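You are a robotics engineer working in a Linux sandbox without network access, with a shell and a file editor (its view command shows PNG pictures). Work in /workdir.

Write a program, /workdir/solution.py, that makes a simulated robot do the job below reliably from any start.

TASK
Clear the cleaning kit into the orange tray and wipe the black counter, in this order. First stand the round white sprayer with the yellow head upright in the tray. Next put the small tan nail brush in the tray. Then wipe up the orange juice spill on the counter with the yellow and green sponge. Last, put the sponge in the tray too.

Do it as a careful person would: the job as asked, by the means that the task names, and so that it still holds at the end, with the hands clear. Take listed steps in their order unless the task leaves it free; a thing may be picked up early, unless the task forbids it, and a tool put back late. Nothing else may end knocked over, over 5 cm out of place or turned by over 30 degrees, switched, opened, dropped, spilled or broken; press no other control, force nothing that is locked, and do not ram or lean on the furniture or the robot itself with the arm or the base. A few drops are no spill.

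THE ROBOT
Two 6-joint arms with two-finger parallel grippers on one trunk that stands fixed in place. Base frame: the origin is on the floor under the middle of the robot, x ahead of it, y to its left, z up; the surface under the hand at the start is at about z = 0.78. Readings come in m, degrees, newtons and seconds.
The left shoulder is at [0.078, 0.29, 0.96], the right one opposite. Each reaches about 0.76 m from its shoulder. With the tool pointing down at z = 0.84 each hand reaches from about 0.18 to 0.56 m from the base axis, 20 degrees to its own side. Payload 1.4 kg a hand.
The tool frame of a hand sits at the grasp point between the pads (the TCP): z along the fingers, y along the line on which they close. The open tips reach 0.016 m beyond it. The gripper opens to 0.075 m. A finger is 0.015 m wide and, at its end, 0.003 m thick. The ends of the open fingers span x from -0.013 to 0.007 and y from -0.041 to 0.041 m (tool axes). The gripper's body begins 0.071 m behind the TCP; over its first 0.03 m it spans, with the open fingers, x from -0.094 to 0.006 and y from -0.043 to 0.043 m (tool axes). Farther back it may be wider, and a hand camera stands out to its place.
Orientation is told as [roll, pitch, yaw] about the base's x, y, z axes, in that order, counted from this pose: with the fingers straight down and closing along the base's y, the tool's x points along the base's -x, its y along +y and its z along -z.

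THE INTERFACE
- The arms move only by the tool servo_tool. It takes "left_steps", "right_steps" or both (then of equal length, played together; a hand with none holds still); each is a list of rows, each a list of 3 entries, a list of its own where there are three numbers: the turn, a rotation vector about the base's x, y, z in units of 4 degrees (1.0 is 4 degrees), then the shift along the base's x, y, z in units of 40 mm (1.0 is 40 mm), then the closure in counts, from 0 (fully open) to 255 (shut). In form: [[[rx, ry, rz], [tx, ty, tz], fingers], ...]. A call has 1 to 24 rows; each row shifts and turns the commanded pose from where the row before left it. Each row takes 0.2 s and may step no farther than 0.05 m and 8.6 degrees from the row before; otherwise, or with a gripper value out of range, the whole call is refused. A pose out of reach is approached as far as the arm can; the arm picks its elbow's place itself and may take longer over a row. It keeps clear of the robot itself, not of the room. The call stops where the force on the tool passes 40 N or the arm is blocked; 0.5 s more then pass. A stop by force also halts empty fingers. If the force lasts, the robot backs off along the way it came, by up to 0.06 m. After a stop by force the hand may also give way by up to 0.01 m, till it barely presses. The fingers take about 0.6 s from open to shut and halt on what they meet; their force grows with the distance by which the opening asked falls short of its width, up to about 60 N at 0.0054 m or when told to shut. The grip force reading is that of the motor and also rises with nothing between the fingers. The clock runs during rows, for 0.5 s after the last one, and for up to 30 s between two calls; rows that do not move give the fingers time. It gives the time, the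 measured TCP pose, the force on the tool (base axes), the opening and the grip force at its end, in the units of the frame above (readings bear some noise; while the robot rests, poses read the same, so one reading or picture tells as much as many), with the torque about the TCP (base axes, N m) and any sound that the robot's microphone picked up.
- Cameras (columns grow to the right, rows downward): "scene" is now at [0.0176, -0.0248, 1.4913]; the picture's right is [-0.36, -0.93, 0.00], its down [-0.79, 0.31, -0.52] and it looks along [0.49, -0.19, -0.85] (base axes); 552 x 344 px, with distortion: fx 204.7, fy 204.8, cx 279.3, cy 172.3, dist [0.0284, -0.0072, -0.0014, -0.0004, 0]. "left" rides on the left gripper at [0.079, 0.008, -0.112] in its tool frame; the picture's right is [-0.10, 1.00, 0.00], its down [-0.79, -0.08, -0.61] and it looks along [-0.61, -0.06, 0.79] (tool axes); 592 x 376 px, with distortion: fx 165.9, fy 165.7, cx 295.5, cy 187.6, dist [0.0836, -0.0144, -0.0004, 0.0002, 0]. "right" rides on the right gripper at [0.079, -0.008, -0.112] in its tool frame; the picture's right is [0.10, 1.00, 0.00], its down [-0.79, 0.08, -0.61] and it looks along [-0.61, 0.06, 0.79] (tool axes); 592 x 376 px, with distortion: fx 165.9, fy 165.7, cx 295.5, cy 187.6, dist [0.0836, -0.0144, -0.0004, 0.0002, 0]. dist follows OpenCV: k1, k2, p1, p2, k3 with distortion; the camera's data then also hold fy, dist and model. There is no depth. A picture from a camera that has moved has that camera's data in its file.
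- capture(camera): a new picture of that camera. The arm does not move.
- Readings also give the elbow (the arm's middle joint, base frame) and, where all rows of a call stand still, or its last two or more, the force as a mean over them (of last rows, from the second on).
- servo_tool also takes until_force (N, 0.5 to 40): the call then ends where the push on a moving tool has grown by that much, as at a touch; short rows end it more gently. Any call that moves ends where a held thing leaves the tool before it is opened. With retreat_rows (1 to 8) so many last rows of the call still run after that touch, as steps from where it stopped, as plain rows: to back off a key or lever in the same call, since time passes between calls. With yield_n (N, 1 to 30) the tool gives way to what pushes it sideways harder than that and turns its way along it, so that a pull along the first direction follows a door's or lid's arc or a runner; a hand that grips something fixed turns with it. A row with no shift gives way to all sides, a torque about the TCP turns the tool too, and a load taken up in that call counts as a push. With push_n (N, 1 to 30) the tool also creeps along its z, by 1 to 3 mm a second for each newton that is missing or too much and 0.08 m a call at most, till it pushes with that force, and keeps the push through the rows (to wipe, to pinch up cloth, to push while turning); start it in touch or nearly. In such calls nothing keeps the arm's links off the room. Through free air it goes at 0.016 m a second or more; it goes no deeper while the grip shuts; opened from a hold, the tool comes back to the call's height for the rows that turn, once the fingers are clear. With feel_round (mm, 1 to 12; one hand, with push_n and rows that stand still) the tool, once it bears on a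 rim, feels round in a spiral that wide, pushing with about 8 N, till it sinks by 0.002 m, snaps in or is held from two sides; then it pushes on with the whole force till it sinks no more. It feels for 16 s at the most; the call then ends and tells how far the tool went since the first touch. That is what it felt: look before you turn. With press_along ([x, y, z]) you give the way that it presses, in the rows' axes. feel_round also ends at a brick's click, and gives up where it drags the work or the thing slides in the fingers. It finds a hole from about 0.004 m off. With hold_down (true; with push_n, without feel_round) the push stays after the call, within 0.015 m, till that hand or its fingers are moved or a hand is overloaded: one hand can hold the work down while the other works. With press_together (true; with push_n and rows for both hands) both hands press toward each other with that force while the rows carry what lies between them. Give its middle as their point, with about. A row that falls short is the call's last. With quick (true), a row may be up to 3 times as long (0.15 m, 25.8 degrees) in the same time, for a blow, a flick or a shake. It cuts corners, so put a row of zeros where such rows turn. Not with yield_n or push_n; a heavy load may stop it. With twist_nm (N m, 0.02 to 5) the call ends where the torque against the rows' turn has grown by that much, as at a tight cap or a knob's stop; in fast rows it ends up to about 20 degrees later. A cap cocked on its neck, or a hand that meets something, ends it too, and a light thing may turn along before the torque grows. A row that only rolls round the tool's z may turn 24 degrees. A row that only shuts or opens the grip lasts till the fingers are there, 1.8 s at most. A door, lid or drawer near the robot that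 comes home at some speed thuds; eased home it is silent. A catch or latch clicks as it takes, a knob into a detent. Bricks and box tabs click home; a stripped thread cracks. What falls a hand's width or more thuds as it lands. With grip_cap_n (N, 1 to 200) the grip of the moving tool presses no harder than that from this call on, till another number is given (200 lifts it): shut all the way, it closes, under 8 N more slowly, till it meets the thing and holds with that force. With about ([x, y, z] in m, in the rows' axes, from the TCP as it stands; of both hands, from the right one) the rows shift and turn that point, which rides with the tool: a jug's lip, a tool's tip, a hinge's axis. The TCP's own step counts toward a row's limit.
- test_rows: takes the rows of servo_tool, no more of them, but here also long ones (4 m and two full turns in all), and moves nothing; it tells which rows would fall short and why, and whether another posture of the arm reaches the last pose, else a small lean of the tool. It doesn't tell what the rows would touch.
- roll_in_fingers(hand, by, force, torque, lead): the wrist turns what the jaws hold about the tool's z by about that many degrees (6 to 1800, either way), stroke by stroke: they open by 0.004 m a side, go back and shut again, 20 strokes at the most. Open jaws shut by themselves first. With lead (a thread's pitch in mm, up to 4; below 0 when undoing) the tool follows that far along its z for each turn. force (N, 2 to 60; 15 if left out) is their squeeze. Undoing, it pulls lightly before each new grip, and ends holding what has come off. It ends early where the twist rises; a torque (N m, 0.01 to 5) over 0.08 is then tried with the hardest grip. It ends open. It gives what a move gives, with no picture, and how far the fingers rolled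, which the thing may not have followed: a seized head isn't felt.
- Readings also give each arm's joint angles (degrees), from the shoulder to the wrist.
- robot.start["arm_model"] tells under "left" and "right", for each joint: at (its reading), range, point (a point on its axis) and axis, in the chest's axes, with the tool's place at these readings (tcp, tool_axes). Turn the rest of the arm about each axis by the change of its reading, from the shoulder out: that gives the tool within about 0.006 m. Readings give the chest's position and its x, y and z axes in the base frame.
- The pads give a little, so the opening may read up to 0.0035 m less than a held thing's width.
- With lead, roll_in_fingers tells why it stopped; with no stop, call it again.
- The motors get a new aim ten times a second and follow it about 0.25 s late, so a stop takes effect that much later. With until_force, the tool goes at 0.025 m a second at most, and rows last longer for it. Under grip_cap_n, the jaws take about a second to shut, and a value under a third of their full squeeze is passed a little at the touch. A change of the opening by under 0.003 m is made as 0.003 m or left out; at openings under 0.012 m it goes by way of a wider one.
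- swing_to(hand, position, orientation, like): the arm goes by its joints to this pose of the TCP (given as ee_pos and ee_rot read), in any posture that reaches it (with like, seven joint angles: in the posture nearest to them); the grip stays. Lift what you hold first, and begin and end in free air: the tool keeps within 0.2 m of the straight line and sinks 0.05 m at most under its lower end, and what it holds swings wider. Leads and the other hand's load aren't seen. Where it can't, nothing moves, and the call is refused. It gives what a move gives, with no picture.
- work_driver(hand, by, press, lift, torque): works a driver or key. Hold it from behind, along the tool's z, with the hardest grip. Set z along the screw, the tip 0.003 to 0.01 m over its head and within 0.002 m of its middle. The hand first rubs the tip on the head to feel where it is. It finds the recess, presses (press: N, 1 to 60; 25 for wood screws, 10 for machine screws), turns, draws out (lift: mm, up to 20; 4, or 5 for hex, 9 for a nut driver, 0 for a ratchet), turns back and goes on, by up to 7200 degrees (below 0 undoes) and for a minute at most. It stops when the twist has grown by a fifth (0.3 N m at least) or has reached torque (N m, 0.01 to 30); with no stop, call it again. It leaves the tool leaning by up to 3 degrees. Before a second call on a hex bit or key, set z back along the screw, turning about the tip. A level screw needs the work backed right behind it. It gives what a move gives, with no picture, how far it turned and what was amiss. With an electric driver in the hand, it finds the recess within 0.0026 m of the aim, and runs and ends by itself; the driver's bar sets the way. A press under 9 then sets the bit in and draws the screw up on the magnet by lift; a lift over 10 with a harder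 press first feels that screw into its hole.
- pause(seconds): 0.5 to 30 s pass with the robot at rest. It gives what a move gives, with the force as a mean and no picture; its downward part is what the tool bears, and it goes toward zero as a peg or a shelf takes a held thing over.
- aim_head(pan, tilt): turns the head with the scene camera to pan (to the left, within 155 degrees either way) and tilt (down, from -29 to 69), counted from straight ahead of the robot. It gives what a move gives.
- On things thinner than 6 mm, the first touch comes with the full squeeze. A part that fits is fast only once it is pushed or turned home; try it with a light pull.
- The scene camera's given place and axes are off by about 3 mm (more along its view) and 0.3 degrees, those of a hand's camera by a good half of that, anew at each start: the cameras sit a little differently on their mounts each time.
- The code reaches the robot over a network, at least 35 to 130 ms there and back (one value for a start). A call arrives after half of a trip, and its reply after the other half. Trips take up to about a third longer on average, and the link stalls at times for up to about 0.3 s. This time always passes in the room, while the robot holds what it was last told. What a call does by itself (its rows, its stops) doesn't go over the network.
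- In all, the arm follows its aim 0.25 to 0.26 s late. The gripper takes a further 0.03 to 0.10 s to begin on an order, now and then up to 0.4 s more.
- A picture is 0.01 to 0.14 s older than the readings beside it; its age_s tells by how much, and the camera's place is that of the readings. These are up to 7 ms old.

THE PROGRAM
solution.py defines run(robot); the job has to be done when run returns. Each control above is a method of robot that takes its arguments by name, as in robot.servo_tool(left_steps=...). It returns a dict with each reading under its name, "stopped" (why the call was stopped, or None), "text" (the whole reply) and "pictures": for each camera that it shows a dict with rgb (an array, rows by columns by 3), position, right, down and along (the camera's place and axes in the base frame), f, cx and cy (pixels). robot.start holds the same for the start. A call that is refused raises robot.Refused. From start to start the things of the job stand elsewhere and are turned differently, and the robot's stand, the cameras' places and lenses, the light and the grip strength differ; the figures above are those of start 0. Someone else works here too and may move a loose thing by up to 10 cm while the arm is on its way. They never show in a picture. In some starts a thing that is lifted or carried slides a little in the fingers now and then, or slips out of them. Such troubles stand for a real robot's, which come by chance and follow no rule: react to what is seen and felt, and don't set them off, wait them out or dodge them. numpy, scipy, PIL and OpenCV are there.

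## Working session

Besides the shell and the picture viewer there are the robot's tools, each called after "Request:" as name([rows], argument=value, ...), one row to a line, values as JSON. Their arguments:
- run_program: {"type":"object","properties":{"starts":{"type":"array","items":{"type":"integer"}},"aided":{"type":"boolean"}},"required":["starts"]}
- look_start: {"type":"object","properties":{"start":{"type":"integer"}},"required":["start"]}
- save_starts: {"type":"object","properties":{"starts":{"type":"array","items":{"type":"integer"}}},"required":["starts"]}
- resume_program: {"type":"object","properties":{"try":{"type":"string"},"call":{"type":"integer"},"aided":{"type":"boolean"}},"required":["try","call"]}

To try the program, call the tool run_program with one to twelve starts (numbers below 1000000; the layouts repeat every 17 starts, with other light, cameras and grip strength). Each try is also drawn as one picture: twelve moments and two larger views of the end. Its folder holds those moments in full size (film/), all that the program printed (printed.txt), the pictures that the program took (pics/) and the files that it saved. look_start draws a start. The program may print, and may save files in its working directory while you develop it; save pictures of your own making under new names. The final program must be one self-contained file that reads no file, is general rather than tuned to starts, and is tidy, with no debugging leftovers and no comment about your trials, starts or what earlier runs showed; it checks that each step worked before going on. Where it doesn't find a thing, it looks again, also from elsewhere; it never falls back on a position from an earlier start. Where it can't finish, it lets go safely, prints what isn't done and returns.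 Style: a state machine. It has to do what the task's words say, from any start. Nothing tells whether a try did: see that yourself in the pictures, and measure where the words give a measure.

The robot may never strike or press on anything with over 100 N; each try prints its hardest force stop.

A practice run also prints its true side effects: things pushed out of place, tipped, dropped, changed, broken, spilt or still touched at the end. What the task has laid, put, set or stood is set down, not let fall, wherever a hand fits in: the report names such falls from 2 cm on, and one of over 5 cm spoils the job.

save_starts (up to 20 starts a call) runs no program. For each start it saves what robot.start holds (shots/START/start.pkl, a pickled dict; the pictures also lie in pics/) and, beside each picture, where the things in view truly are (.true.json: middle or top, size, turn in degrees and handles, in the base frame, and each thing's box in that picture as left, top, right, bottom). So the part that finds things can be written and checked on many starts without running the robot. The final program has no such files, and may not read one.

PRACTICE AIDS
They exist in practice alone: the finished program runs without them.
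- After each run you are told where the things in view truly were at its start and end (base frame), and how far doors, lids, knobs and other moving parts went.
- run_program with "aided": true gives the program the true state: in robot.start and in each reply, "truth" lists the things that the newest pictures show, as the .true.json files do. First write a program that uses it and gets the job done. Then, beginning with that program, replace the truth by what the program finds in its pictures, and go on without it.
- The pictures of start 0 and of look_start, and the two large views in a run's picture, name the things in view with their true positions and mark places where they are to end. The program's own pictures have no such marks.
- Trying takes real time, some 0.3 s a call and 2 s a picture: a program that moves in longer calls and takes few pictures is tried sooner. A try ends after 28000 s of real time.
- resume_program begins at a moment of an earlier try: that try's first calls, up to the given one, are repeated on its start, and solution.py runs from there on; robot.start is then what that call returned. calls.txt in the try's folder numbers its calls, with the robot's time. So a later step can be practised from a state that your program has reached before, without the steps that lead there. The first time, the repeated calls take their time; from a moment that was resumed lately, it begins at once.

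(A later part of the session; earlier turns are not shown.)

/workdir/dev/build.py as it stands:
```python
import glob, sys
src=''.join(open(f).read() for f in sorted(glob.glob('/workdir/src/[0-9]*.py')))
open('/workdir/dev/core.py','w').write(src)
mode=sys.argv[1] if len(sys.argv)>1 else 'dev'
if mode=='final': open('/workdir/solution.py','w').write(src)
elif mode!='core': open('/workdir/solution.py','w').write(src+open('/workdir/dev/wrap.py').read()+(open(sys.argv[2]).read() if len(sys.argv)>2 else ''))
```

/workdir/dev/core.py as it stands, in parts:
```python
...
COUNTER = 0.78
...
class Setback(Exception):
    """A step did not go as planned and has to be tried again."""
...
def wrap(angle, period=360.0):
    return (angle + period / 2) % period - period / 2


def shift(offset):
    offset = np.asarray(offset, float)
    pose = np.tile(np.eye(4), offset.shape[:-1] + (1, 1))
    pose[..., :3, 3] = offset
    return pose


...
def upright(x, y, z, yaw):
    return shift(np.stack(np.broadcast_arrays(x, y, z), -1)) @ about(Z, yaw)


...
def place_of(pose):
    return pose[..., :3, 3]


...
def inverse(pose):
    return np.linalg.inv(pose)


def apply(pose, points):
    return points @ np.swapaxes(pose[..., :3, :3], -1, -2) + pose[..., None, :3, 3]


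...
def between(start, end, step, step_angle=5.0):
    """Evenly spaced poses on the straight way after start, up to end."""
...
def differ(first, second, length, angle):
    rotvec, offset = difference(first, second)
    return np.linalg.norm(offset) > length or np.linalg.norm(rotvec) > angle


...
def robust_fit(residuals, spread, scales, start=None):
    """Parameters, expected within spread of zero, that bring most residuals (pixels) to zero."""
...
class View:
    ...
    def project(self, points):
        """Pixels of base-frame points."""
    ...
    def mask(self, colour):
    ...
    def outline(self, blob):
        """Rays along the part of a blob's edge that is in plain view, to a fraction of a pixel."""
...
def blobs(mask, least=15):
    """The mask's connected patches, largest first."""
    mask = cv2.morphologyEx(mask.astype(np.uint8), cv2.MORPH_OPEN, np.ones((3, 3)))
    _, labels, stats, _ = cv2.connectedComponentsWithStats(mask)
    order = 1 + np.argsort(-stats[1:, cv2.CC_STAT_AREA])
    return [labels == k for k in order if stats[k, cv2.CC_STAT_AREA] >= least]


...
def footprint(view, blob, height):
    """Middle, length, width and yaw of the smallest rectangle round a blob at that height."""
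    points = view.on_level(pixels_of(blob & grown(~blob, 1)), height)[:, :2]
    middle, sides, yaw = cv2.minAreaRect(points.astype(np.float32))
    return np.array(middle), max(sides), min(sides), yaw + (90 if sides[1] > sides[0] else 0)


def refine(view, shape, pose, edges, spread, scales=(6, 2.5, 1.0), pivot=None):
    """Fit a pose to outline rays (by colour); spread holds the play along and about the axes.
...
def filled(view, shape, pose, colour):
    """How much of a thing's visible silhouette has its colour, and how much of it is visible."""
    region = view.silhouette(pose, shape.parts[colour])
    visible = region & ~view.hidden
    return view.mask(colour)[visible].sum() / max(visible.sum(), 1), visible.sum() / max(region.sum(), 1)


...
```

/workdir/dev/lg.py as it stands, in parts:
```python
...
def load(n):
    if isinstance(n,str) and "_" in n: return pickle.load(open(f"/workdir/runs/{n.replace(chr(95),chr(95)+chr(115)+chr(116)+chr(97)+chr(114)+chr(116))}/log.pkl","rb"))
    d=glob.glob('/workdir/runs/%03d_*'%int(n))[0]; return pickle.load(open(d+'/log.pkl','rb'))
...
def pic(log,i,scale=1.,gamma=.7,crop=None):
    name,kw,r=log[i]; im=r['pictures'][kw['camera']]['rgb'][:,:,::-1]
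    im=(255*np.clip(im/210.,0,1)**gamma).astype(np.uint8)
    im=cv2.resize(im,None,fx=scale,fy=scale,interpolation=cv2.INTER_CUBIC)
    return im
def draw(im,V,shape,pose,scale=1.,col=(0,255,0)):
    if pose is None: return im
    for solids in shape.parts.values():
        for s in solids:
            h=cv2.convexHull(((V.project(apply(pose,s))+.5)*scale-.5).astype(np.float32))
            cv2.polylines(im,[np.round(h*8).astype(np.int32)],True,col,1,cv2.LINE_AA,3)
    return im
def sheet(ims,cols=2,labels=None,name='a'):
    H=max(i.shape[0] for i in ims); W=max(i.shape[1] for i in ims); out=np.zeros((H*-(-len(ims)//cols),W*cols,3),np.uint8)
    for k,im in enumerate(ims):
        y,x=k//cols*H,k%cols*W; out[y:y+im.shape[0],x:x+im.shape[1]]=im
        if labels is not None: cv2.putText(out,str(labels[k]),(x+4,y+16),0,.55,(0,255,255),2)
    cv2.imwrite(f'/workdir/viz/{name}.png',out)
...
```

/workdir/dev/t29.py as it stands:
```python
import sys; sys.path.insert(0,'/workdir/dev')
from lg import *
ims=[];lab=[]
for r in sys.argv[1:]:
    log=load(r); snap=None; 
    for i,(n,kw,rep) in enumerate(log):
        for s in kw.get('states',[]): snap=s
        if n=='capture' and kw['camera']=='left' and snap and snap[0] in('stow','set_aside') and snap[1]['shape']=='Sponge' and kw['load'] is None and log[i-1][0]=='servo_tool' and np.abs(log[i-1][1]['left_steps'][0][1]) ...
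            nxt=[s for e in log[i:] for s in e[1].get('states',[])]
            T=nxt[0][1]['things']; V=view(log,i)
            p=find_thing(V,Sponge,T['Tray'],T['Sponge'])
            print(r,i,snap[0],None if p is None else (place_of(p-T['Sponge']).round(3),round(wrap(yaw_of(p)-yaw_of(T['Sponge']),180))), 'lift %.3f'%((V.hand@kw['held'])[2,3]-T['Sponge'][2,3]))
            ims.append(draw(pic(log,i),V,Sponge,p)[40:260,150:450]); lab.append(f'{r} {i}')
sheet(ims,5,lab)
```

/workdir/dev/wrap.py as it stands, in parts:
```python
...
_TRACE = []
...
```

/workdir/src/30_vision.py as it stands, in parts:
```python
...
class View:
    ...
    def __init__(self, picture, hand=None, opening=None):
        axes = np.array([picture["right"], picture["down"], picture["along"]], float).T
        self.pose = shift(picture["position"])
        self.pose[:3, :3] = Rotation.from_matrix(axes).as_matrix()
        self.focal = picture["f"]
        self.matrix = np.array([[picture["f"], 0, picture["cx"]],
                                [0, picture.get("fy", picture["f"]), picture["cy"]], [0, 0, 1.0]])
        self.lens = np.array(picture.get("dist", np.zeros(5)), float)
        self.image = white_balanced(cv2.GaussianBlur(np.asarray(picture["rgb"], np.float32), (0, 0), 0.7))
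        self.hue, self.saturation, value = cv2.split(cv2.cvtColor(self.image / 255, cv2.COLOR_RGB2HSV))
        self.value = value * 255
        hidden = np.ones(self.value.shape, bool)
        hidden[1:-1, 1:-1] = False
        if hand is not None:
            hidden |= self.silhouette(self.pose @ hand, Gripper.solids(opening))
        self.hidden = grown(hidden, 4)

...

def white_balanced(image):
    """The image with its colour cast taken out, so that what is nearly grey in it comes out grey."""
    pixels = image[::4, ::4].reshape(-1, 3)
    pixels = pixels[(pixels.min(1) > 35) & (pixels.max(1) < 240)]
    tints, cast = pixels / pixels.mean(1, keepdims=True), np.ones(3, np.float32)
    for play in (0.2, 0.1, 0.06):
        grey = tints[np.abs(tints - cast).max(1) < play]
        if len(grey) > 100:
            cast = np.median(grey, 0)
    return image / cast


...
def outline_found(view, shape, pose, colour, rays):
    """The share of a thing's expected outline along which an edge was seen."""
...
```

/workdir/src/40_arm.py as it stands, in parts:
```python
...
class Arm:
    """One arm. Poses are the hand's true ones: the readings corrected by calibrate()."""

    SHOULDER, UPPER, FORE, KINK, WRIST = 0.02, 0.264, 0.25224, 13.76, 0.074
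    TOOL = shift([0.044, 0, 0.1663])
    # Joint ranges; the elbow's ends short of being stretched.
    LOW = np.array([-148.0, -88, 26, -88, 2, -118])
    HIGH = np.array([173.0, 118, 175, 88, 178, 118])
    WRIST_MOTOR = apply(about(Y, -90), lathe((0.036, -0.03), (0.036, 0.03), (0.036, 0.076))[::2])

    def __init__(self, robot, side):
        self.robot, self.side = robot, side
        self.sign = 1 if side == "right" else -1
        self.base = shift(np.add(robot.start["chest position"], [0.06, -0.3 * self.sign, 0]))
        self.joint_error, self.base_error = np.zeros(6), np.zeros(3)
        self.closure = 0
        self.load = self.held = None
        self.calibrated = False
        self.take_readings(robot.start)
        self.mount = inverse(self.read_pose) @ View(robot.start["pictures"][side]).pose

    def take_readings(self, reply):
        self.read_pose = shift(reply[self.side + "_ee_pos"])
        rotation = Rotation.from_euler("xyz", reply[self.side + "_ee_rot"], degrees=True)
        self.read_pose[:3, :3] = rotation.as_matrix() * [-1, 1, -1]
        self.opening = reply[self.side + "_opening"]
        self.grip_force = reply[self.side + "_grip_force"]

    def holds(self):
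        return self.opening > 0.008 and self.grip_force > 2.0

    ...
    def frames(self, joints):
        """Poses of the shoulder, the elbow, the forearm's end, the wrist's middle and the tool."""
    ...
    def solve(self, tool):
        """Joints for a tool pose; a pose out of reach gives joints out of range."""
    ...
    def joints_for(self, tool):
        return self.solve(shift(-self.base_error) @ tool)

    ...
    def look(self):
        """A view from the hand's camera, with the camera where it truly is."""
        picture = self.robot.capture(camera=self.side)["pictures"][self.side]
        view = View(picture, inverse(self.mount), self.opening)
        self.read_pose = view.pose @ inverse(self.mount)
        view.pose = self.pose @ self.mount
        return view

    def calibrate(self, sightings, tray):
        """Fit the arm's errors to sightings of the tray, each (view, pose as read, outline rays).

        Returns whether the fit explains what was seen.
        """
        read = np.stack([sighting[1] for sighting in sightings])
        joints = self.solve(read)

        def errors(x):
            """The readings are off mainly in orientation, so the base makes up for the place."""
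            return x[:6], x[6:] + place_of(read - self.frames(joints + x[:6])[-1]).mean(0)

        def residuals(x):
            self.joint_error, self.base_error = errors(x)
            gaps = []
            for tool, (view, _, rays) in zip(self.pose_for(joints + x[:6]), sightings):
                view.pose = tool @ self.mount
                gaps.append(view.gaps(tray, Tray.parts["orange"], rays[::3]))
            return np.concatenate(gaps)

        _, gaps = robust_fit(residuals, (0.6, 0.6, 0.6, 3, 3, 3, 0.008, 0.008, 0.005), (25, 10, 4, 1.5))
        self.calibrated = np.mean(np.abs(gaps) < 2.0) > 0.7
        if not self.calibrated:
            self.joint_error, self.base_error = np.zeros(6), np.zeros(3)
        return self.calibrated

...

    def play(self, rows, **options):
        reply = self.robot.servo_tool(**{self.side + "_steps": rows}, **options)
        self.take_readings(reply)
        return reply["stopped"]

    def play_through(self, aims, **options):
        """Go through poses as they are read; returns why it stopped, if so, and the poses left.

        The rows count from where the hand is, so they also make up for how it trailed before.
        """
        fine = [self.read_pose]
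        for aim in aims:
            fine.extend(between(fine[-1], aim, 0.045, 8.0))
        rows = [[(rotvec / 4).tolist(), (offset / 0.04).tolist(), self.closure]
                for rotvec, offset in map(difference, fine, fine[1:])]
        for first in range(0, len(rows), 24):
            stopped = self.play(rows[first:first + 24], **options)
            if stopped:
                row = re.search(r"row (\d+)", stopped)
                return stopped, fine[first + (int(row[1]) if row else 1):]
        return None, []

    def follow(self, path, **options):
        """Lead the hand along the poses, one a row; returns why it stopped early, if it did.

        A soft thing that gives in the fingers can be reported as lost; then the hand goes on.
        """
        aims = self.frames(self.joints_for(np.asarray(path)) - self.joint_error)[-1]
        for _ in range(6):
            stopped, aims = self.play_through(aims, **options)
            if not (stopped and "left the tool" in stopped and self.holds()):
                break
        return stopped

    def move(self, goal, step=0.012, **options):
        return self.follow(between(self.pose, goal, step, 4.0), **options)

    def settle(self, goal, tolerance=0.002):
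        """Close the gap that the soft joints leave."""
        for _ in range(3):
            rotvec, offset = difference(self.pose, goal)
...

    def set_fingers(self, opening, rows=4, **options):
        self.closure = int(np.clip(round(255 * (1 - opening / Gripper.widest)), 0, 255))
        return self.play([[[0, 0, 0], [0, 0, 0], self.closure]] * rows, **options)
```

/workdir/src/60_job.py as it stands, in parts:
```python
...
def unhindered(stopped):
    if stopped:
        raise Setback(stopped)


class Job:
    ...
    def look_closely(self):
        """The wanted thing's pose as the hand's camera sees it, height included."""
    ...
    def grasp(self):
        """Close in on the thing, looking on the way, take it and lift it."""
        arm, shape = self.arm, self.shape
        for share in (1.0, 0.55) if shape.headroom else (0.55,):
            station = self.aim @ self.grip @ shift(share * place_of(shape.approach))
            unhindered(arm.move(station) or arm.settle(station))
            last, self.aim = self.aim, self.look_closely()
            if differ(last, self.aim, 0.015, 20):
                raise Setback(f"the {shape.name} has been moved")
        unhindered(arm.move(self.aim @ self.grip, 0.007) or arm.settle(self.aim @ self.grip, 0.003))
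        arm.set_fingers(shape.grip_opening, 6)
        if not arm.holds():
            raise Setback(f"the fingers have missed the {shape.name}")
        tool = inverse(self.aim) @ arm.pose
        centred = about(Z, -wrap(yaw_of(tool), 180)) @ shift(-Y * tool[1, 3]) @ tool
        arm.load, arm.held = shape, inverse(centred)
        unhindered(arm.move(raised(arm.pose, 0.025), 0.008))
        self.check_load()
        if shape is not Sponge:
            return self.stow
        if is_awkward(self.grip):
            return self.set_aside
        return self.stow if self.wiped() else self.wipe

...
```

```bash
cd /workdir; cat > dev/t34.py <<'E'
import sys,os; sys.path.insert(0,'/workdir/dev')
from lg import *
rows=[];ims={}
for s in sorted(map(int,os.listdir('/workdir/shots'))):
    st=pickle.load(open(f'/workdir/shots/{s}/start.pkl','rb'))
    for k,c in enumerate(('scene','left','right')):
        im=np.asarray(st['pictures'][c]['rgb'],np.float32); g=im.mean(2); ims[s,k]=st['pictures'][c]['rgb']
        n=np.median(np.abs(im[...,1]-cv2.GaussianBlur(im[...,1],(0,0),1.2)))*1.6
        gr=lambda sg:np.percentile(np.hypot(*np.gradient(cv2.GaussianBlur(g,(0,0),sg))),99)
        cast=np.median(im[(g>np.percentile(g,60))&(g<np.percentile(g,90))],0); cast/=cast.mean()
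        rows.append([s,k,*np.percentile(g,(50,80,95)),100*n/np.percentile(g,80),100*gr(.7)/gr(2.5),100*cast[0],100*cast[2]])
rows=np.array(rows)
np.set_printoptions(precision=1,suppress=True,linewidth=200,floatmode='fixed')
pick=[]
for k in range(3):
    R=rows[rows[:,1]==k]; print(k); print(np.percentile(R[:,2:],(0,2,10,50,90,98,100),axis=0))
for col,sg,n in((3,1,4),(3,-1,2),(6,1,2),(5,-1,1),(7,1,1),(7,-1,2)):
    pick+=[tuple(map(int,r[:2])) for r in rows[np.argsort(sg*rows[:,col])[:n]]]
sheet([cv2.resize(ims[p][:,:,::-1],(444,282)) for p in pick],4,pick)
E
python3 dev/t34.py
```

```text
0
[[ 37.3  82.7 122.7   1.1 194.9  90.9  87.9]
 [ 40.6  86.5 131.0   1.2 196.6  92.3  91.3]
 [ 43.5  89.2 138.7   1.3 201.6  94.8  94.0]
 [ 55.5  97.8 151.2   1.8 218.1  99.2  98.0]
 [ 70.1 111.0 171.3   2.8 231.5 104.5 102.8]
 [ 79.9 124.0 183.6   3.1 234.5 110.4 105.5]
 [ 89.0 127.7 198.7   3.3 239.2 112.8 106.1]]
1
[[ 36.7  73.7 101.7   1.0 181.7  88.7  82.4]
 [ 42.8  81.9 107.0   1.1 184.2  91.6  90.2]
 [ 47.3  87.0 118.1   1.2 187.6  95.7  92.8]
 [ 54.5 100.7 134.5   1.7 212.3 100.7  97.0]
 [ 62.0 109.9 151.9   2.5 235.6 105.5 102.0]
 [ 66.1 114.0 159.3   2.9 252.4 108.2 104.6]
 [ 71.0 117.7 163.3   3.1 257.7 119.0 108.0]]
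2
[[  9.7  23.3  38.3   1.1 176.8  89.3  80.7]
 [ 38.0  81.8 113.5   1.1 178.5  92.5  84.6]
 [ 40.8  91.7 121.9   1.2 187.1  94.0  89.0]
 [ 52.8 103.3 143.5   1.6 206.7 100.3  96.6]
 [ 64.9 115.9 170.9   2.3 233.7 114.9 102.8]
 [ 67.4 125.4 179.8   2.9 243.4 123.2 104.5]
 [ 70.0 128.3 191.0   8.0 250.9 123.8 106.8]]
```

View /workdir/viz/a.png

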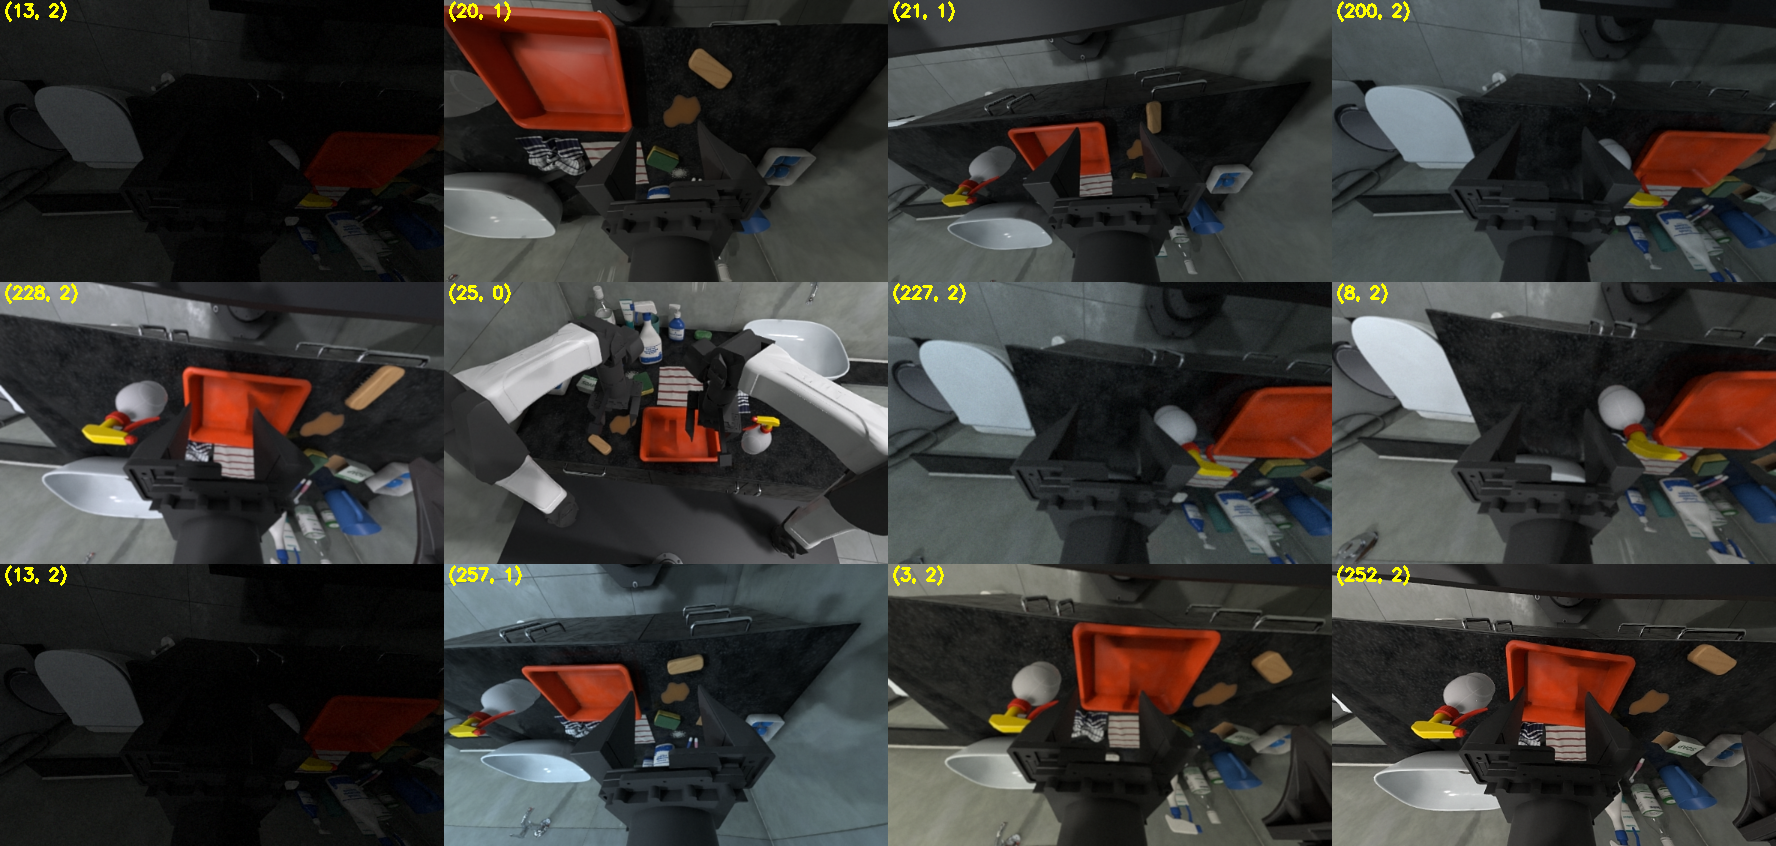

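```bash
cd /workdir; cat > dev/t35.py <<'E'
import sys,os; sys.path.insert(0,'/workdir/dev')
from lg import *
np.set_printoptions(precision=0,suppress=True,linewidth=200,floatmode='fixed')
for d in sorted(glob.glob('/workdir/runs/01[34]_*')):
    log=pickle.load(open(d+'/log.pkl','rb')); o={}
    for n,kw,r in log:
        if n=='capture': o.setdefault(kw['camera'],[]).append(np.percentile(np.max(r['pictures'][kw['camera']]['rgb'][::3,::3],2),(10,80,97)))
    print(d[-11:],*[f'{c[0]} {np.min(v,0)}{np.max(v,0)}' for c,v in sorted(o.items())])
log=load('014_13'); im=cv2.GaussianBlur(log[6][2]['pictures']['right']['rgb'].astype(np.float32),(0,0),2)
for u in((280,80),(330,140),(300,160),(280,20),(140,130),(450,150),(160,200)): print(u,im[u[1],u[0]])
E
python3 dev/t35.py
```

```text
/013_start0 l [  6.  82. 134.][ 26. 134. 191.] r [ 18. 113. 189.][ 29. 138. 231.] s [ 15.  89. 134.][ 17.  98. 177.]
/013_start1 l [  4.  82. 122.][ 18. 136. 179.] r [ 12.  92. 141.][ 23. 115. 190.] s [ 16. 105. 169.][ 18. 111. 205.]
/013_start2 l [  6.  79. 116.][ 18. 134. 180.] r [ 14. 105. 158.][ 26. 135. 211.] s [ 16.  96. 163.][ 18. 102. 197.]
/013_start3 l [ 9. 71. 97.][ 19. 128. 187.] r [ 19. 115. 172.][ 29. 145. 213.] s [ 13.  95. 154.][ 15. 104. 178.]
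/013_start4 l [ 5. 73. 86.][ 16. 117. 159.] r [ 13.  97. 147.][ 23. 131. 186.] s [ 15.  91. 145.][ 17.  97. 178.]
/013_start5 l [  6.  87. 132.][ 25. 145. 190.] r [ 13.  85. 133.][ 22. 116. 182.] s [ 14.  87. 145.][ 18. 105. 182.]
014_start10 l [  6.  86. 120.][ 17. 128. 167.] r [ 15. 110. 157.][ 28. 137. 208.] s [ 17.  97. 145.][ 19. 107. 196.]
014_start11 l [ 5. 71. 89.][ 14. 120. 161.] r [ 14. 101. 152.][ 27. 131. 203.] s [ 15.  91. 155.][ 17.  98. 187.]
014_start12 l [ 4. 74. 87.][ 13. 117. 158.] r [ 19. 117. 172.][ 29. 149. 237.] s [ 13.  91. 150.][ 15.  98. 181.]
014_start13 r [ 1. 23. 39.][ 2. 37. 57.] s [ 17.  95. 151.][ 19. 101. 192.]
014_start14 l [  7.  94. 122.][ 24. 156. 190.] r [ 22. 128. 183.][ 35. 166. 255.] s [ 18. 101. 160.][ 19. 107. 192.]
014_start15 l [ 5. 76. 97.][ 16. 126. 165.] r [ 17. 116. 171.][ 27. 146. 221.] s [ 15.  97. 160.][ 16. 104. 190.]
014_start16 l [  5.  81. 113.][ 16. 125. 166.] r [ 15. 100. 162.][ 27. 134. 205.] s [ 19. 108. 173.][ 21. 116. 213.]
/014_start2 l [  7.  82. 123.][ 19. 137. 185.] r [ 15. 110. 159.][ 26. 135. 215.] s [ 16.  89. 156.][ 18. 102. 197.]
/014_start3 l [  6.  79. 108.][ 20. 138. 195.] r [ 18. 115. 168.][ 29. 144. 216.] s [ 13.  95. 155.][ 15. 104. 178.]
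/014_start6 l [  7.  95. 160.][ 21. 147. 206.] r [ 13.  92. 143.][ 22. 119. 172.] s [ 18. 113. 185.][ 20. 118. 224.]
(280, 80) [41.  6.  2.]
(330, 140) [22.  2.  1.]
(300, 160) [38.  6.  2.]
(280, 20) [48. 12.  6.]
(140, 130) [25. 22. 21.]
(450, 150) [0. 1. 1.]
(160, 200) [15. 17. 22.]
```

```bash
cd /workdir; python3 - <<'E'
s=open('src/30_vision.py').read()
s=s.replace('''        self.image = white_balanced(cv2.GaussianBlur(np.asarray(picture["rgb"], np.float32), (0, 0), 0.7))
''','''        self.image = white_balanced(developed(np.asarray(picture["rgb"], np.float32)))
''')
s=s.replace('''def white_balanced(image):''','''def developed(image):
    """The image with less grain; a very dark one is also brightened."""
    level = max(np.percentile(image.max(-1), 80), 1.0)
    if level > 58:
        return cv2.GaussianBlur(image, (0, 0), 0.7)
    return (100 * (cv2.GaussianBlur(image, (0, 0), 1.2) / level) ** 0.75).astype(np.float32)


def white_balanced(image):''')
open('src/30_vision.py','w').write(s)

s=open('src/40_arm.py').read()
s=s.replace('''    WRIST_MOTOR =''','''    # By how much friction makes each joint trail its command.
    LAG = np.array([0.19, 0.66, 0.34, 0.27, 0.28, 0.28])
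    WRIST_MOTOR =''')
s=s.replace('''        self.closure = 0
''','''        self.lead, self.closure = np.zeros(6), 0
''')
old=s[s.index('        _, gaps = robust_fit(residuals, (0.6'):s.index('        if not self.calibrated:')]
s=s.replace(old,'''        robust_fit(residuals, (0.6, 0.6, 0.6, 3, 3, 3, 0.008, 0.008, 0.005), (25, 10, 4, 1.5))
        self.calibrated = np.mean([outline_found(view, Tray, tray, "orange", rays)
                                   for view, _, rays in sightings]) > 0.7
''')
old=s[s.index('    def play(self'):s.index('    def move(self')]
new='''    def play(self, rows, **options):
        reply = self.robot.servo_tool(**{self.side + "_steps": rows}, **options)
        self.take_readings(reply)
        if reply["stopped"]:
            self.lead = np.zeros(6)
        return reply["stopped"]

    def play_through(self, aims, **options):
        """Go through joint readings; returns why it stopped, if so, and the readings left.

        Each joint's command leads it by its lag. The rows count from where the hand is,
        so they also make up for what it missed before.
        """
        joints, leads = np.vstack([self.solve(self.read_pose), aims]), [self.lead]
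        for step in np.diff(joints, axis=0):
            leads.append(np.clip(leads[-1] + 8 * step, -self.LAG, self.LAG))
        commands, self.lead = self.frames(joints + leads)[-1], leads[-1]
        rows, aim_of_row = [], []
        for k, (rotvec, offset) in enumerate(map(difference, commands, commands[1:])):
            count = 1 + int(max(np.linalg.norm(rotvec) / 8.0, np.linalg.norm(offset) / 0.045))
            rows += [[(rotvec / count / 4).tolist(), (offset / count / 0.04).tolist(), self.closure]] * count
            aim_of_row += [k] * count
        for first in range(0, len(rows), 24):
            stopped = self.play(rows[first:first + 24], **options)
            if stopped:
                row = re.search(r"row (\\d+)", stopped)
                return stopped, aims[aim_of_row[first:][:int(row[1]) if row else 1][-1]:]
        return None, []

    def follow(self, path, **options):
        """Lead the hand along the poses, one a row; returns why it stopped early, if it did.

        A soft thing that gives in the fingers can be reported as lost; then the hand goes on.
        """
        aims = self.joints_for(np.asarray(path)) - self.joint_error
        for _ in range(6):
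            stopped, aims = self.play_through(aims, **options)
            if not (stopped and "left the tool" in stopped and self.holds()):
                break
        return stopped

'''
s=s.replace(old,new)
s=s.replace('''    def set_fingers(''','''    def creep(self, start, goal):
        """Go along a straight way in short steps and get back onto it after each."""
        for station in [start, *between(start, goal, 0.009)]:
            stopped = self.settle(station)
            if stopped:
                return stopped
        return None

    def set_fingers(''')
open('src/40_arm.py','w').write(s)

s=open('src/60_job.py').read()
old=s[s.index('        for share in (1.0, 0.55) if shape.headroom'):s.index('        arm.set_fingers(shape.grip_opening, 6)')]
new='''        for share in (1.0, 0.55) if shape.headroom else (0.55,):
            unhindered(arm.settle(self.aim @ self.grip @ shift(share * place_of(shape.approach))))
            last, self.aim = self.aim, self.look_closely()
            if differ(last, self.aim, 0.015, 20):
                raise Setback(f"the {shape.name} has been moved")
        tool = self.aim @ self.grip
        unhindered(arm.creep(tool @ shift(0.45 * place_of(shape.approach)), tool))
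'''
s=s.replace(old,new)
open('src/60_job.py','w').write(s)

s=open('dev/wrap.py').read()
s+='''

_settle = Arm.settle


def _logged_settle(self, goal, *a, **k):
    _GOAL.append(goal)
    try:
        return _settle(self, goal, *a, **k)
    finally:
        _GOAL.pop()


_GOAL = []
Arm.settle = _logged_settle
_move = Arm.move


def _logged_move(self, goal, *a, **k):
    out = _move(self, goal, *a, **k)
    _TRACE[-1] += " err " + " ".join("%.1f" % v for v in 1000 * place_of(inverse(goal) @ self.pose))
    return out


Arm.move = _logged_move
_creep = Arm.creep


def _looking_creep(self, *a, **k):
    out = _creep(self, *a, **k)
    self.look()
    return out


Arm.creep = _looking_creep
'''
open('dev/wrap.py','w').write(s)
E
python3 dev/build.py dev; python3 dev/t33.py 014_13; grep -n "clings" -B32 runs/014_start11/trace.txt | cut -c1-150 | grep -v "^.*STATE" | head -40
```

```text
014_13 right 3 True share 0.67 [ 0.024  0.298  0.2    3.596 -0.135  1.208  0.007 -0.008 -0.012] ['0.97', '0.97', '1.00']
138-  #94 t148.2 servo l x6  [0.5565, 0.1873, 0.8603] [3.8, -16.4, 46.7] [12.3, -4.1, 1.1] 0.042 4.9  
139-  #95 capture scene
141-    plan_spot (0.396 0.006 0.784 y-90 t0)
142-  #96 t154.8 servo l x24  [0.4502, 0.0683, 0.9034] [-6.4, -11.2, -55.9] [6.1, -3.0, 0.8] 0.042 5.3  
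143-  #97 t157.3 servo l x9  [0.4031, 0.0315, 0.893] [-7.4, -16.8, -84.0] [4.7, -2.2, 0.4] 0.042 4.8  
144-  #98 capture left
145-  #99 capture scene
146-    find_tray (0.421 -0.039 0.780 y90 t0)
147-  #100 t160.0 servo l x8  [0.4043, 0.0259, 0.8446] [-5.4, -18.0, -85.2] [5.9, -3.0, 1.0] 0.042 5.1  
148-  #101 capture left
149-  #102 t161.4 servo l x3  [0.4036, 0.028, 0.8237] [-5.7, -17.6, -85.2] [-4.9, 3.1, 0.9] 0.042 5.3  
150-  #103 capture left
151-  #104 t163.2 servo l x5  [0.4044, 0.026, 0.8126] [-5.7, -17.4, -85.3] [-1.7, 0.5, 3.8] 0.0421 5.8  
152-  #105 t165.1 servo l x4  [0.4047, 0.0259, 0.8106] [-5.7, -17.4, -85.3] [-2.1, 1.7, 2.9] 0.0642 0.4  
153-  #106 t166.3 servo l x2  [0.4041, 0.0264, 0.8068] [-6.0, -17.2, -85.2] [-0.8, -0.1, 1.4] 0.075 0.0  
154-  #107 t168.2 servo l x6  [0.399, 0.047, 0.8497] [-7.2, -15.9, -84.6] [-1.0, -0.8, -3.2] 0.075 0.2  
155-  #108 capture left
156-  #109 t170.0 servo l x4  [0.4112, 0.0271, 0.8257] [-4.3, -18.6, -85.8] [3.1, -2.7, 0.3] 0.075 0.0  
157-  #110 t171.7 servo l x4  [0.4108, 0.0265, 0.8253] [-4.2, -18.6, -85.8] [-2.0, 2.3, 0.4] 0.0512 1.2  
158-  #111 t173.3 servo l x4  [0.4108, 0.0264, 0.8253] [-4.2, -18.6, -85.9] [-2.6, 1.1, 0.6] 0.0642 0.0  
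159-  #112 t174.5 servo l x2  [0.4107, 0.0263, 0.8253] [-4.2, -18.6, -85.9] [-2.0, 2.3, -0.5] 0.075 0.0  
160-  #113 t176.0 servo l x4  [0.3989, 0.0463, 0.8532] [-6.8, -16.6, -84.7] [-1.3, 0.2, -2.3] 0.075 0.0  
161-  #114 capture left
162-  #115 t177.7 servo l x4  [0.4078, 0.0274, 0.8231] [-5.3, -17.9, -85.7] [-4.0, 2.7, 0.7] 0.075 0.0  
163-  #116 t179.4 servo l x4  [0.4085, 0.0267, 0.8232] [-5.3, -18.0, -85.8] [-2.3, 1.9, 1.2] 0.0513 1.7  
164-  #117 t181.1 servo l x4  [0.4092, 0.0261, 0.8232] [-5.1, -18.1, -85.8] [-1.7, 1.1, 1.2] 0.0643 0.5  
165-  #118 t182.3 servo l x2  [0.4099, 0.0255, 0.8231] [-4.9, -18.3, -85.9] [1.2, -0.1, 0.3] 0.075 0.0  
166-  #119 t183.7 servo l x4  [0.3991, 0.0451, 0.8529] [-7.0, -16.4, -84.8] [-1.2, 0.0, -2.5] 0.075 0.1  
167-  #120 capture left
168-  #121 t185.6 servo l x4  [0.4086, 0.0272, 0.8242] [-5.0, -18.2, -85.7] [-4.6, 3.4, -0.3] 0.075 0.0  
169-  #122 t187.2 servo l x4  [0.4097, 0.0261, 0.8242] [-4.6, -18.4, -85.9] [0.3, 0.0, 1.0] 0.0513 1.7  
170:SETBACK the sponge clings to the fingers
```

View /workdir/viz/a.png

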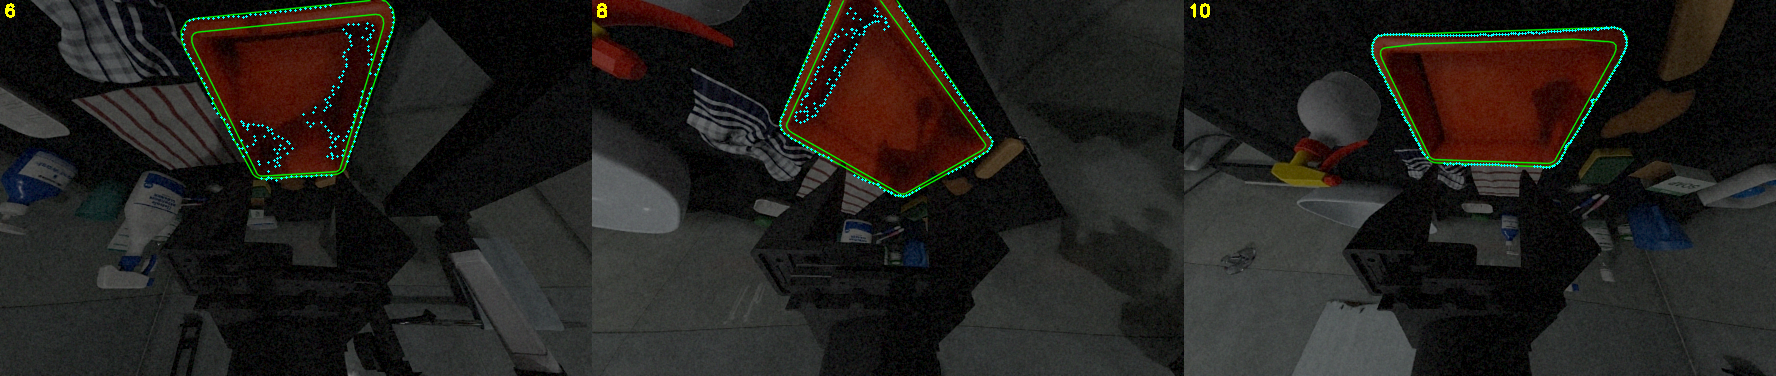

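```bash
cd /workdir; python3 dev/t29.py 014_11 014_3 014_10 014_12 014_14 014_15 014_16
```

```text
014_11 108 stow None lift 0.039
014_11 114 stow None lift 0.042
014_11 120 stow None lift 0.042
014_3 103 stow (array([0.019, 0.004, 0.001]), 5) lift 0.046
014_10 90 set_aside (array([ 0.   , -0.004, -0.005]), -6) lift 0.022
014_10 131 stow (array([-0.002, -0.009, -0.002]), 4) lift 0.040
014_12 112 stow (array([ 0.016,  0.006, -0.002]), 3) lift 0.044
014_14 106 stow (array([ 0.   , -0.012, -0.004]), -1) lift 0.035
014_15 105 stow (array([-0.001, -0.007, -0.002]), 5) lift 0.039
014_16 116 stow (array([-0.   , -0.007,  0.002]), 3) lift 0.044
```

View /workdir/viz/a.png

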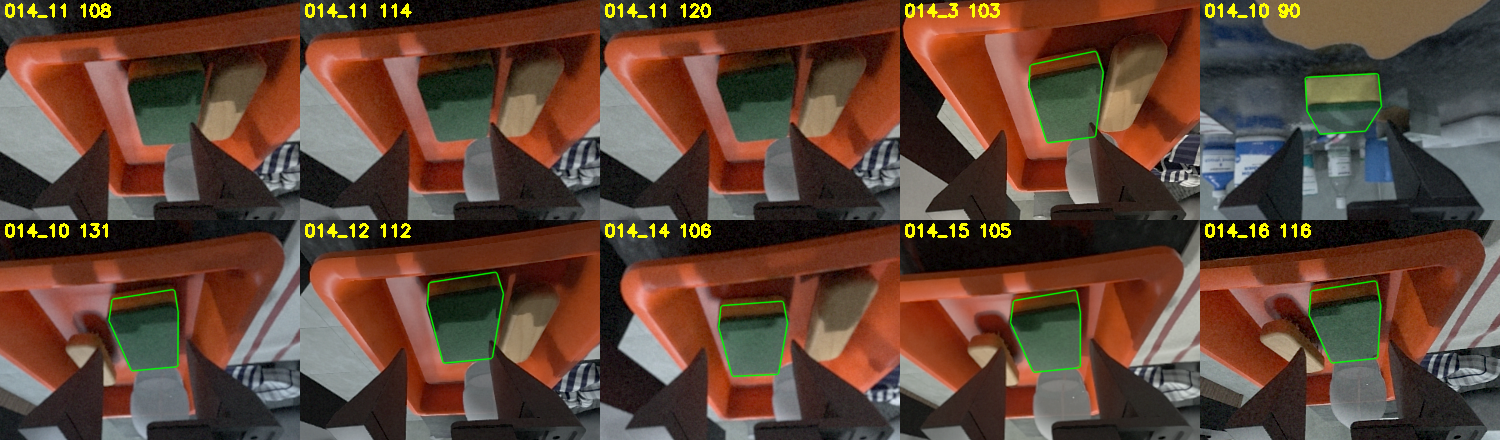

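```bash
cd /workdir; python3 - <<'E'
import sys; sys.path.insert(0,'dev')
from lg import *
ims=[];lab=[]
for r,i in(('014_3',103),('014_12',112),('014_11',108),('014_14',106)):
    log=load(r); ids=[k for k in range(i-12,i+1) if log[k][0]=='capture' and log[k][1]['camera']=='left'][-3:]
    T=[s for e in log[i:] for s in e[1].get('states',[])][0][1]['things']
    for k in ids:
        V=view(log,k); im=pic(log,k,1.5,.55)
        draw(im,V,Sponge,V.hand@log[k][1]['held'] if k<i else T['Sponge'],1.5); draw(im,V,Tray,T['Tray'],1.5,(255,255,0)); draw(im,V,Brush,T['Brush'],1.5,(255,0,255))
        ims.append(im[40:380,220:720]); lab.append(f'{r} {k}')
    for k in range(ids[-2],i): 
        if log[k][0]=='servo_tool': print(r,k,log[k][2]['left_ee_pos'],log[k][2]['left_ee_rot'],log[k][2]['left_opening'],log[k][2]['left_wrist_force'])
    print(place_of(T['Sponge']),place_of(T['Brush']))
sheet(ims,3,lab)
E
```

```text
014_3 99 [0.312, 0.0272, 0.8256] [6.1, -21.1, -97.6] 0.0402 [0.7, 1.1, 5.8]
014_3 100 [0.3108, 0.0273, 0.8197] [5.9, -20.7, -97.6] 0.0644 [0.4, 0.4, 3.4]
014_3 101 [0.3108, 0.0276, 0.8184] [5.8, -20.7, -97.5] 0.0749 [-0.4, 0.5, 1.8]
014_3 102 [0.3074, 0.0504, 0.8684] [5.2, -19.8, -97.0] 0.0749 [-0.1, -0.8, -1.3]
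[0.3031 0.0502 0.784 ] [0.3799 0.0685 0.784 ]
014_12 105 [0.3951, 0.0108, 0.8266] [-0.3, -21.9, -87.0] 0.04 [0.8, -0.5, 2.1]
014_12 106 [0.3947, 0.0121, 0.8259] [-0.5, -21.8, -86.9] 0.04 [2.5, -1.9, -0.5]
014_12 107 [0.3946, 0.0124, 0.8256] [-0.5, -21.7, -86.9] 0.04 [-0.8, 0.3, -0.7]
014_12 108 [0.3951, 0.0115, 0.8214] [0.0, -22.1, -87.1] 0.04 [0.4, 0.6, 2.0]
014_12 109 [0.3953, 0.0118, 0.82] [0.1, -22.3, -87.1] 0.0639 [1.8, -0.3, 1.2]
014_12 110 [0.3948, 0.0115, 0.8196] [0.1, -22.2, -87.2] 0.075 [-0.9, 1.3, 1.5]
014_12 111 [0.3902, 0.0335, 0.8597] [-1.4, -21.0, -86.3] 0.075 [2.8, -1.7, -2.9]
[0.3957 0.0122 0.784 ] [0.4732 0.0111 0.784 ]
014_11 104 [0.4044, 0.026, 0.8126] [-5.7, -17.4, -85.3] 0.0421 [-1.7, 0.5, 3.8]
014_11 105 [0.4047, 0.0259, 0.8106] [-5.7, -17.4, -85.3] 0.0642 [-2.1, 1.7, 2.9]
014_11 106 [0.4041, 0.0264, 0.8068] [-6.0, -17.2, -85.2] 0.075 [-0.8, -0.1, 1.4]
014_11 107 [0.399, 0.047, 0.8497] [-7.2, -15.9, -84.6] 0.075 [-1.0, -0.8, -3.2]
[0.3956 0.0064 0.784 ] [0.4724 0.0143 0.784 ]
014_14 102 [0.3218, 0.0121, 0.8146] [-0.2, -20.6, -94.6] 0.0422 [-0.8, 1.7, 4.0]
014_14 103 [0.3214, 0.0128, 0.8159] [-0.3, -20.6, -94.6] 0.0643 [-0.3, 1.1, 0.6]
014_14 104 [0.3211, 0.0125, 0.8159] [-0.3, -20.6, -94.6] 0.075 [-1.5, 0.8, 0.5]
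014_14 105 [0.3188, 0.0358, 0.8475] [-1.5, -19.1, -93.9] 0.075 [-0.4, 0.9, -2.7]
[0.3233 0.0077 0.784 ] [0.4007 0.0193 0.784 ]
```

View /workdir/viz/a.png

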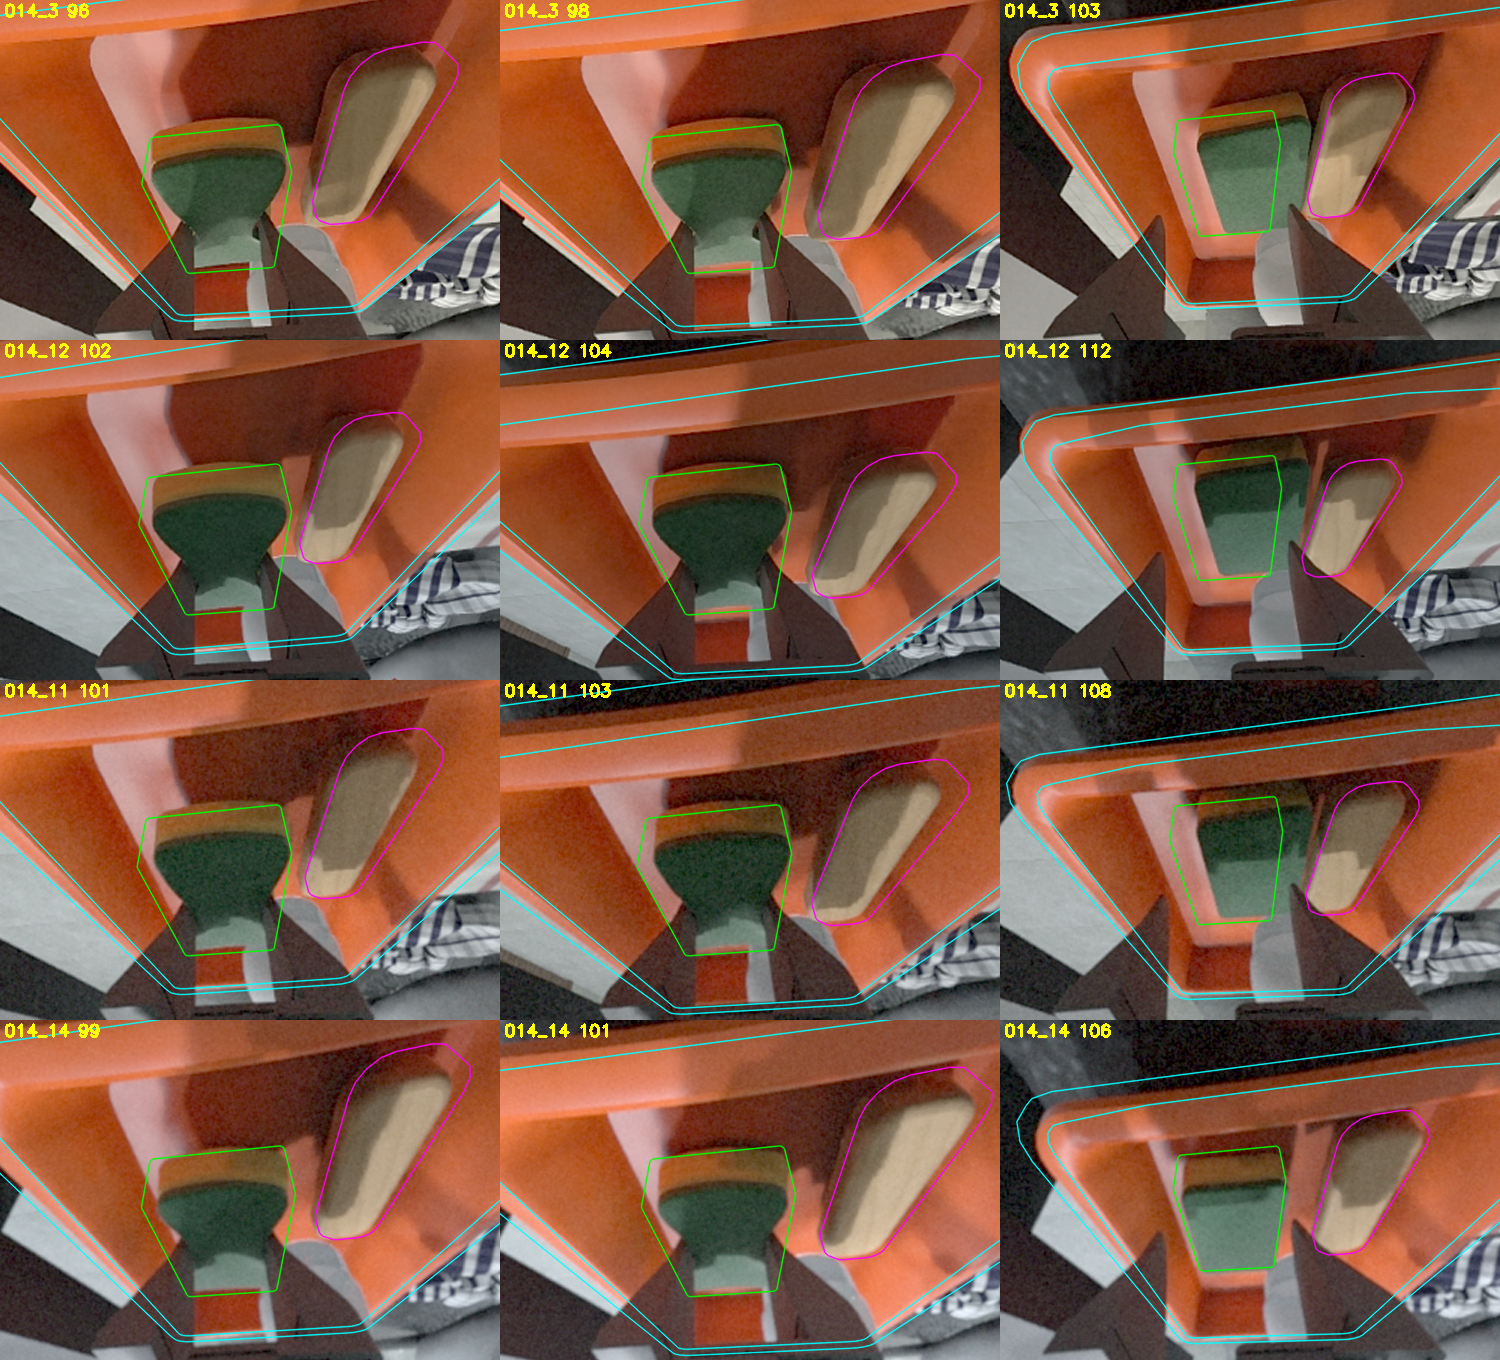

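```bash
cd /workdir; python3 - <<'E'
import sys; sys.path.insert(0,'dev')
from lg import *
ims=[];lab=[]
for r,i in(('014_11',108),('014_11',114),('014_12',112),('013_4',145),('013_1',106)):
    log=load(r); V=view(log,i)
    T=[s for e in log[i:] for s in e[1].get('states',[])][0][1]['things']
    b=blobs(V.mask('green'),40)[0]; rays=V.outline(b); mid,l,w,yaw=footprint(V,b,COUNTER+.026)
    p,sh=refine(V,SpongeTop,upright(*mid,COUNTER,yaw),{'green':rays},(.03,.03,.008,0,0,30))
    print(r,i,l,w,sh,outline_found(V,SpongeTop,p,'green',rays),filled(V,SpongeTop,p,'green'),place_of(p),V.image[100,310],V.hue[100,310],V.saturation[100,310])
    im=pic(log,i,2,.55); draw(im,V,SpongeTop,p,2)
    for u in V.project(apply(V.pose,rays)): cv2.circle(im,tuple(np.round(2*u+.5).astype(int)),1,(255,255,0),-1)
    m=cv2.resize(V.mask('green').astype(np.uint8)*255,None,fx=2,fy=2,interpolation=0)
    ims.append(np.vstack([im[140:440,440:760],np.dstack([m]*3)[140:440,440:760]])); lab.append(f'{r} {i}')
sheet(ims,5,lab)
E
```

```text
014_11 108 0.09406192600727081 0.06236838921904564 0.8783783783783784 0.64 (np.float64(0.8158205430932703), np.float64(0.9266958424507659)) [0.4129 0.0098 0.7791] [13.9469  5.973   1.3219] 22.104258 0.90521806
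014_11 114 0.09375408291816711 0.06255266815423965 0.9555555555555556 0.6033755274261603 (np.float64(0.7798824297844547), np.float64(0.9728871001906376)) [0.4056 0.0125 0.7795] [16.7598  4.3193  0.6008] 13.80723 0.96414995
014_12 112 0.0973055437207222 0.0646798387169838 0.8888888888888888 0.7040358744394619 (np.float64(0.8296049500237982), np.float64(0.9339853300733496)) [0.4121 0.0184 0.7824] [14.3918  5.5978  1.2115] 19.967701 0.91582096
013_4 145 0.12357043474912643 0.06474614143371582 0.5116279069767442 0.5454545454545454 (np.float64(0.8869030996928232), np.float64(0.987045203969129)) [0.4289 0.0661 0.7801] [25.3914  2.8171  0.2306] 6.167976 0.9909174
013_1 106 0.10423056781291962 0.07159794867038727 0.489247311827957 0.5436893203883495 (np.float64(0.8278182837913629), np.float64(0.9834528405956977)) [0.4219 0.0423 0.7861] [28.9136  3.9643  1.602 ] 5.1896286 0.94459295
```

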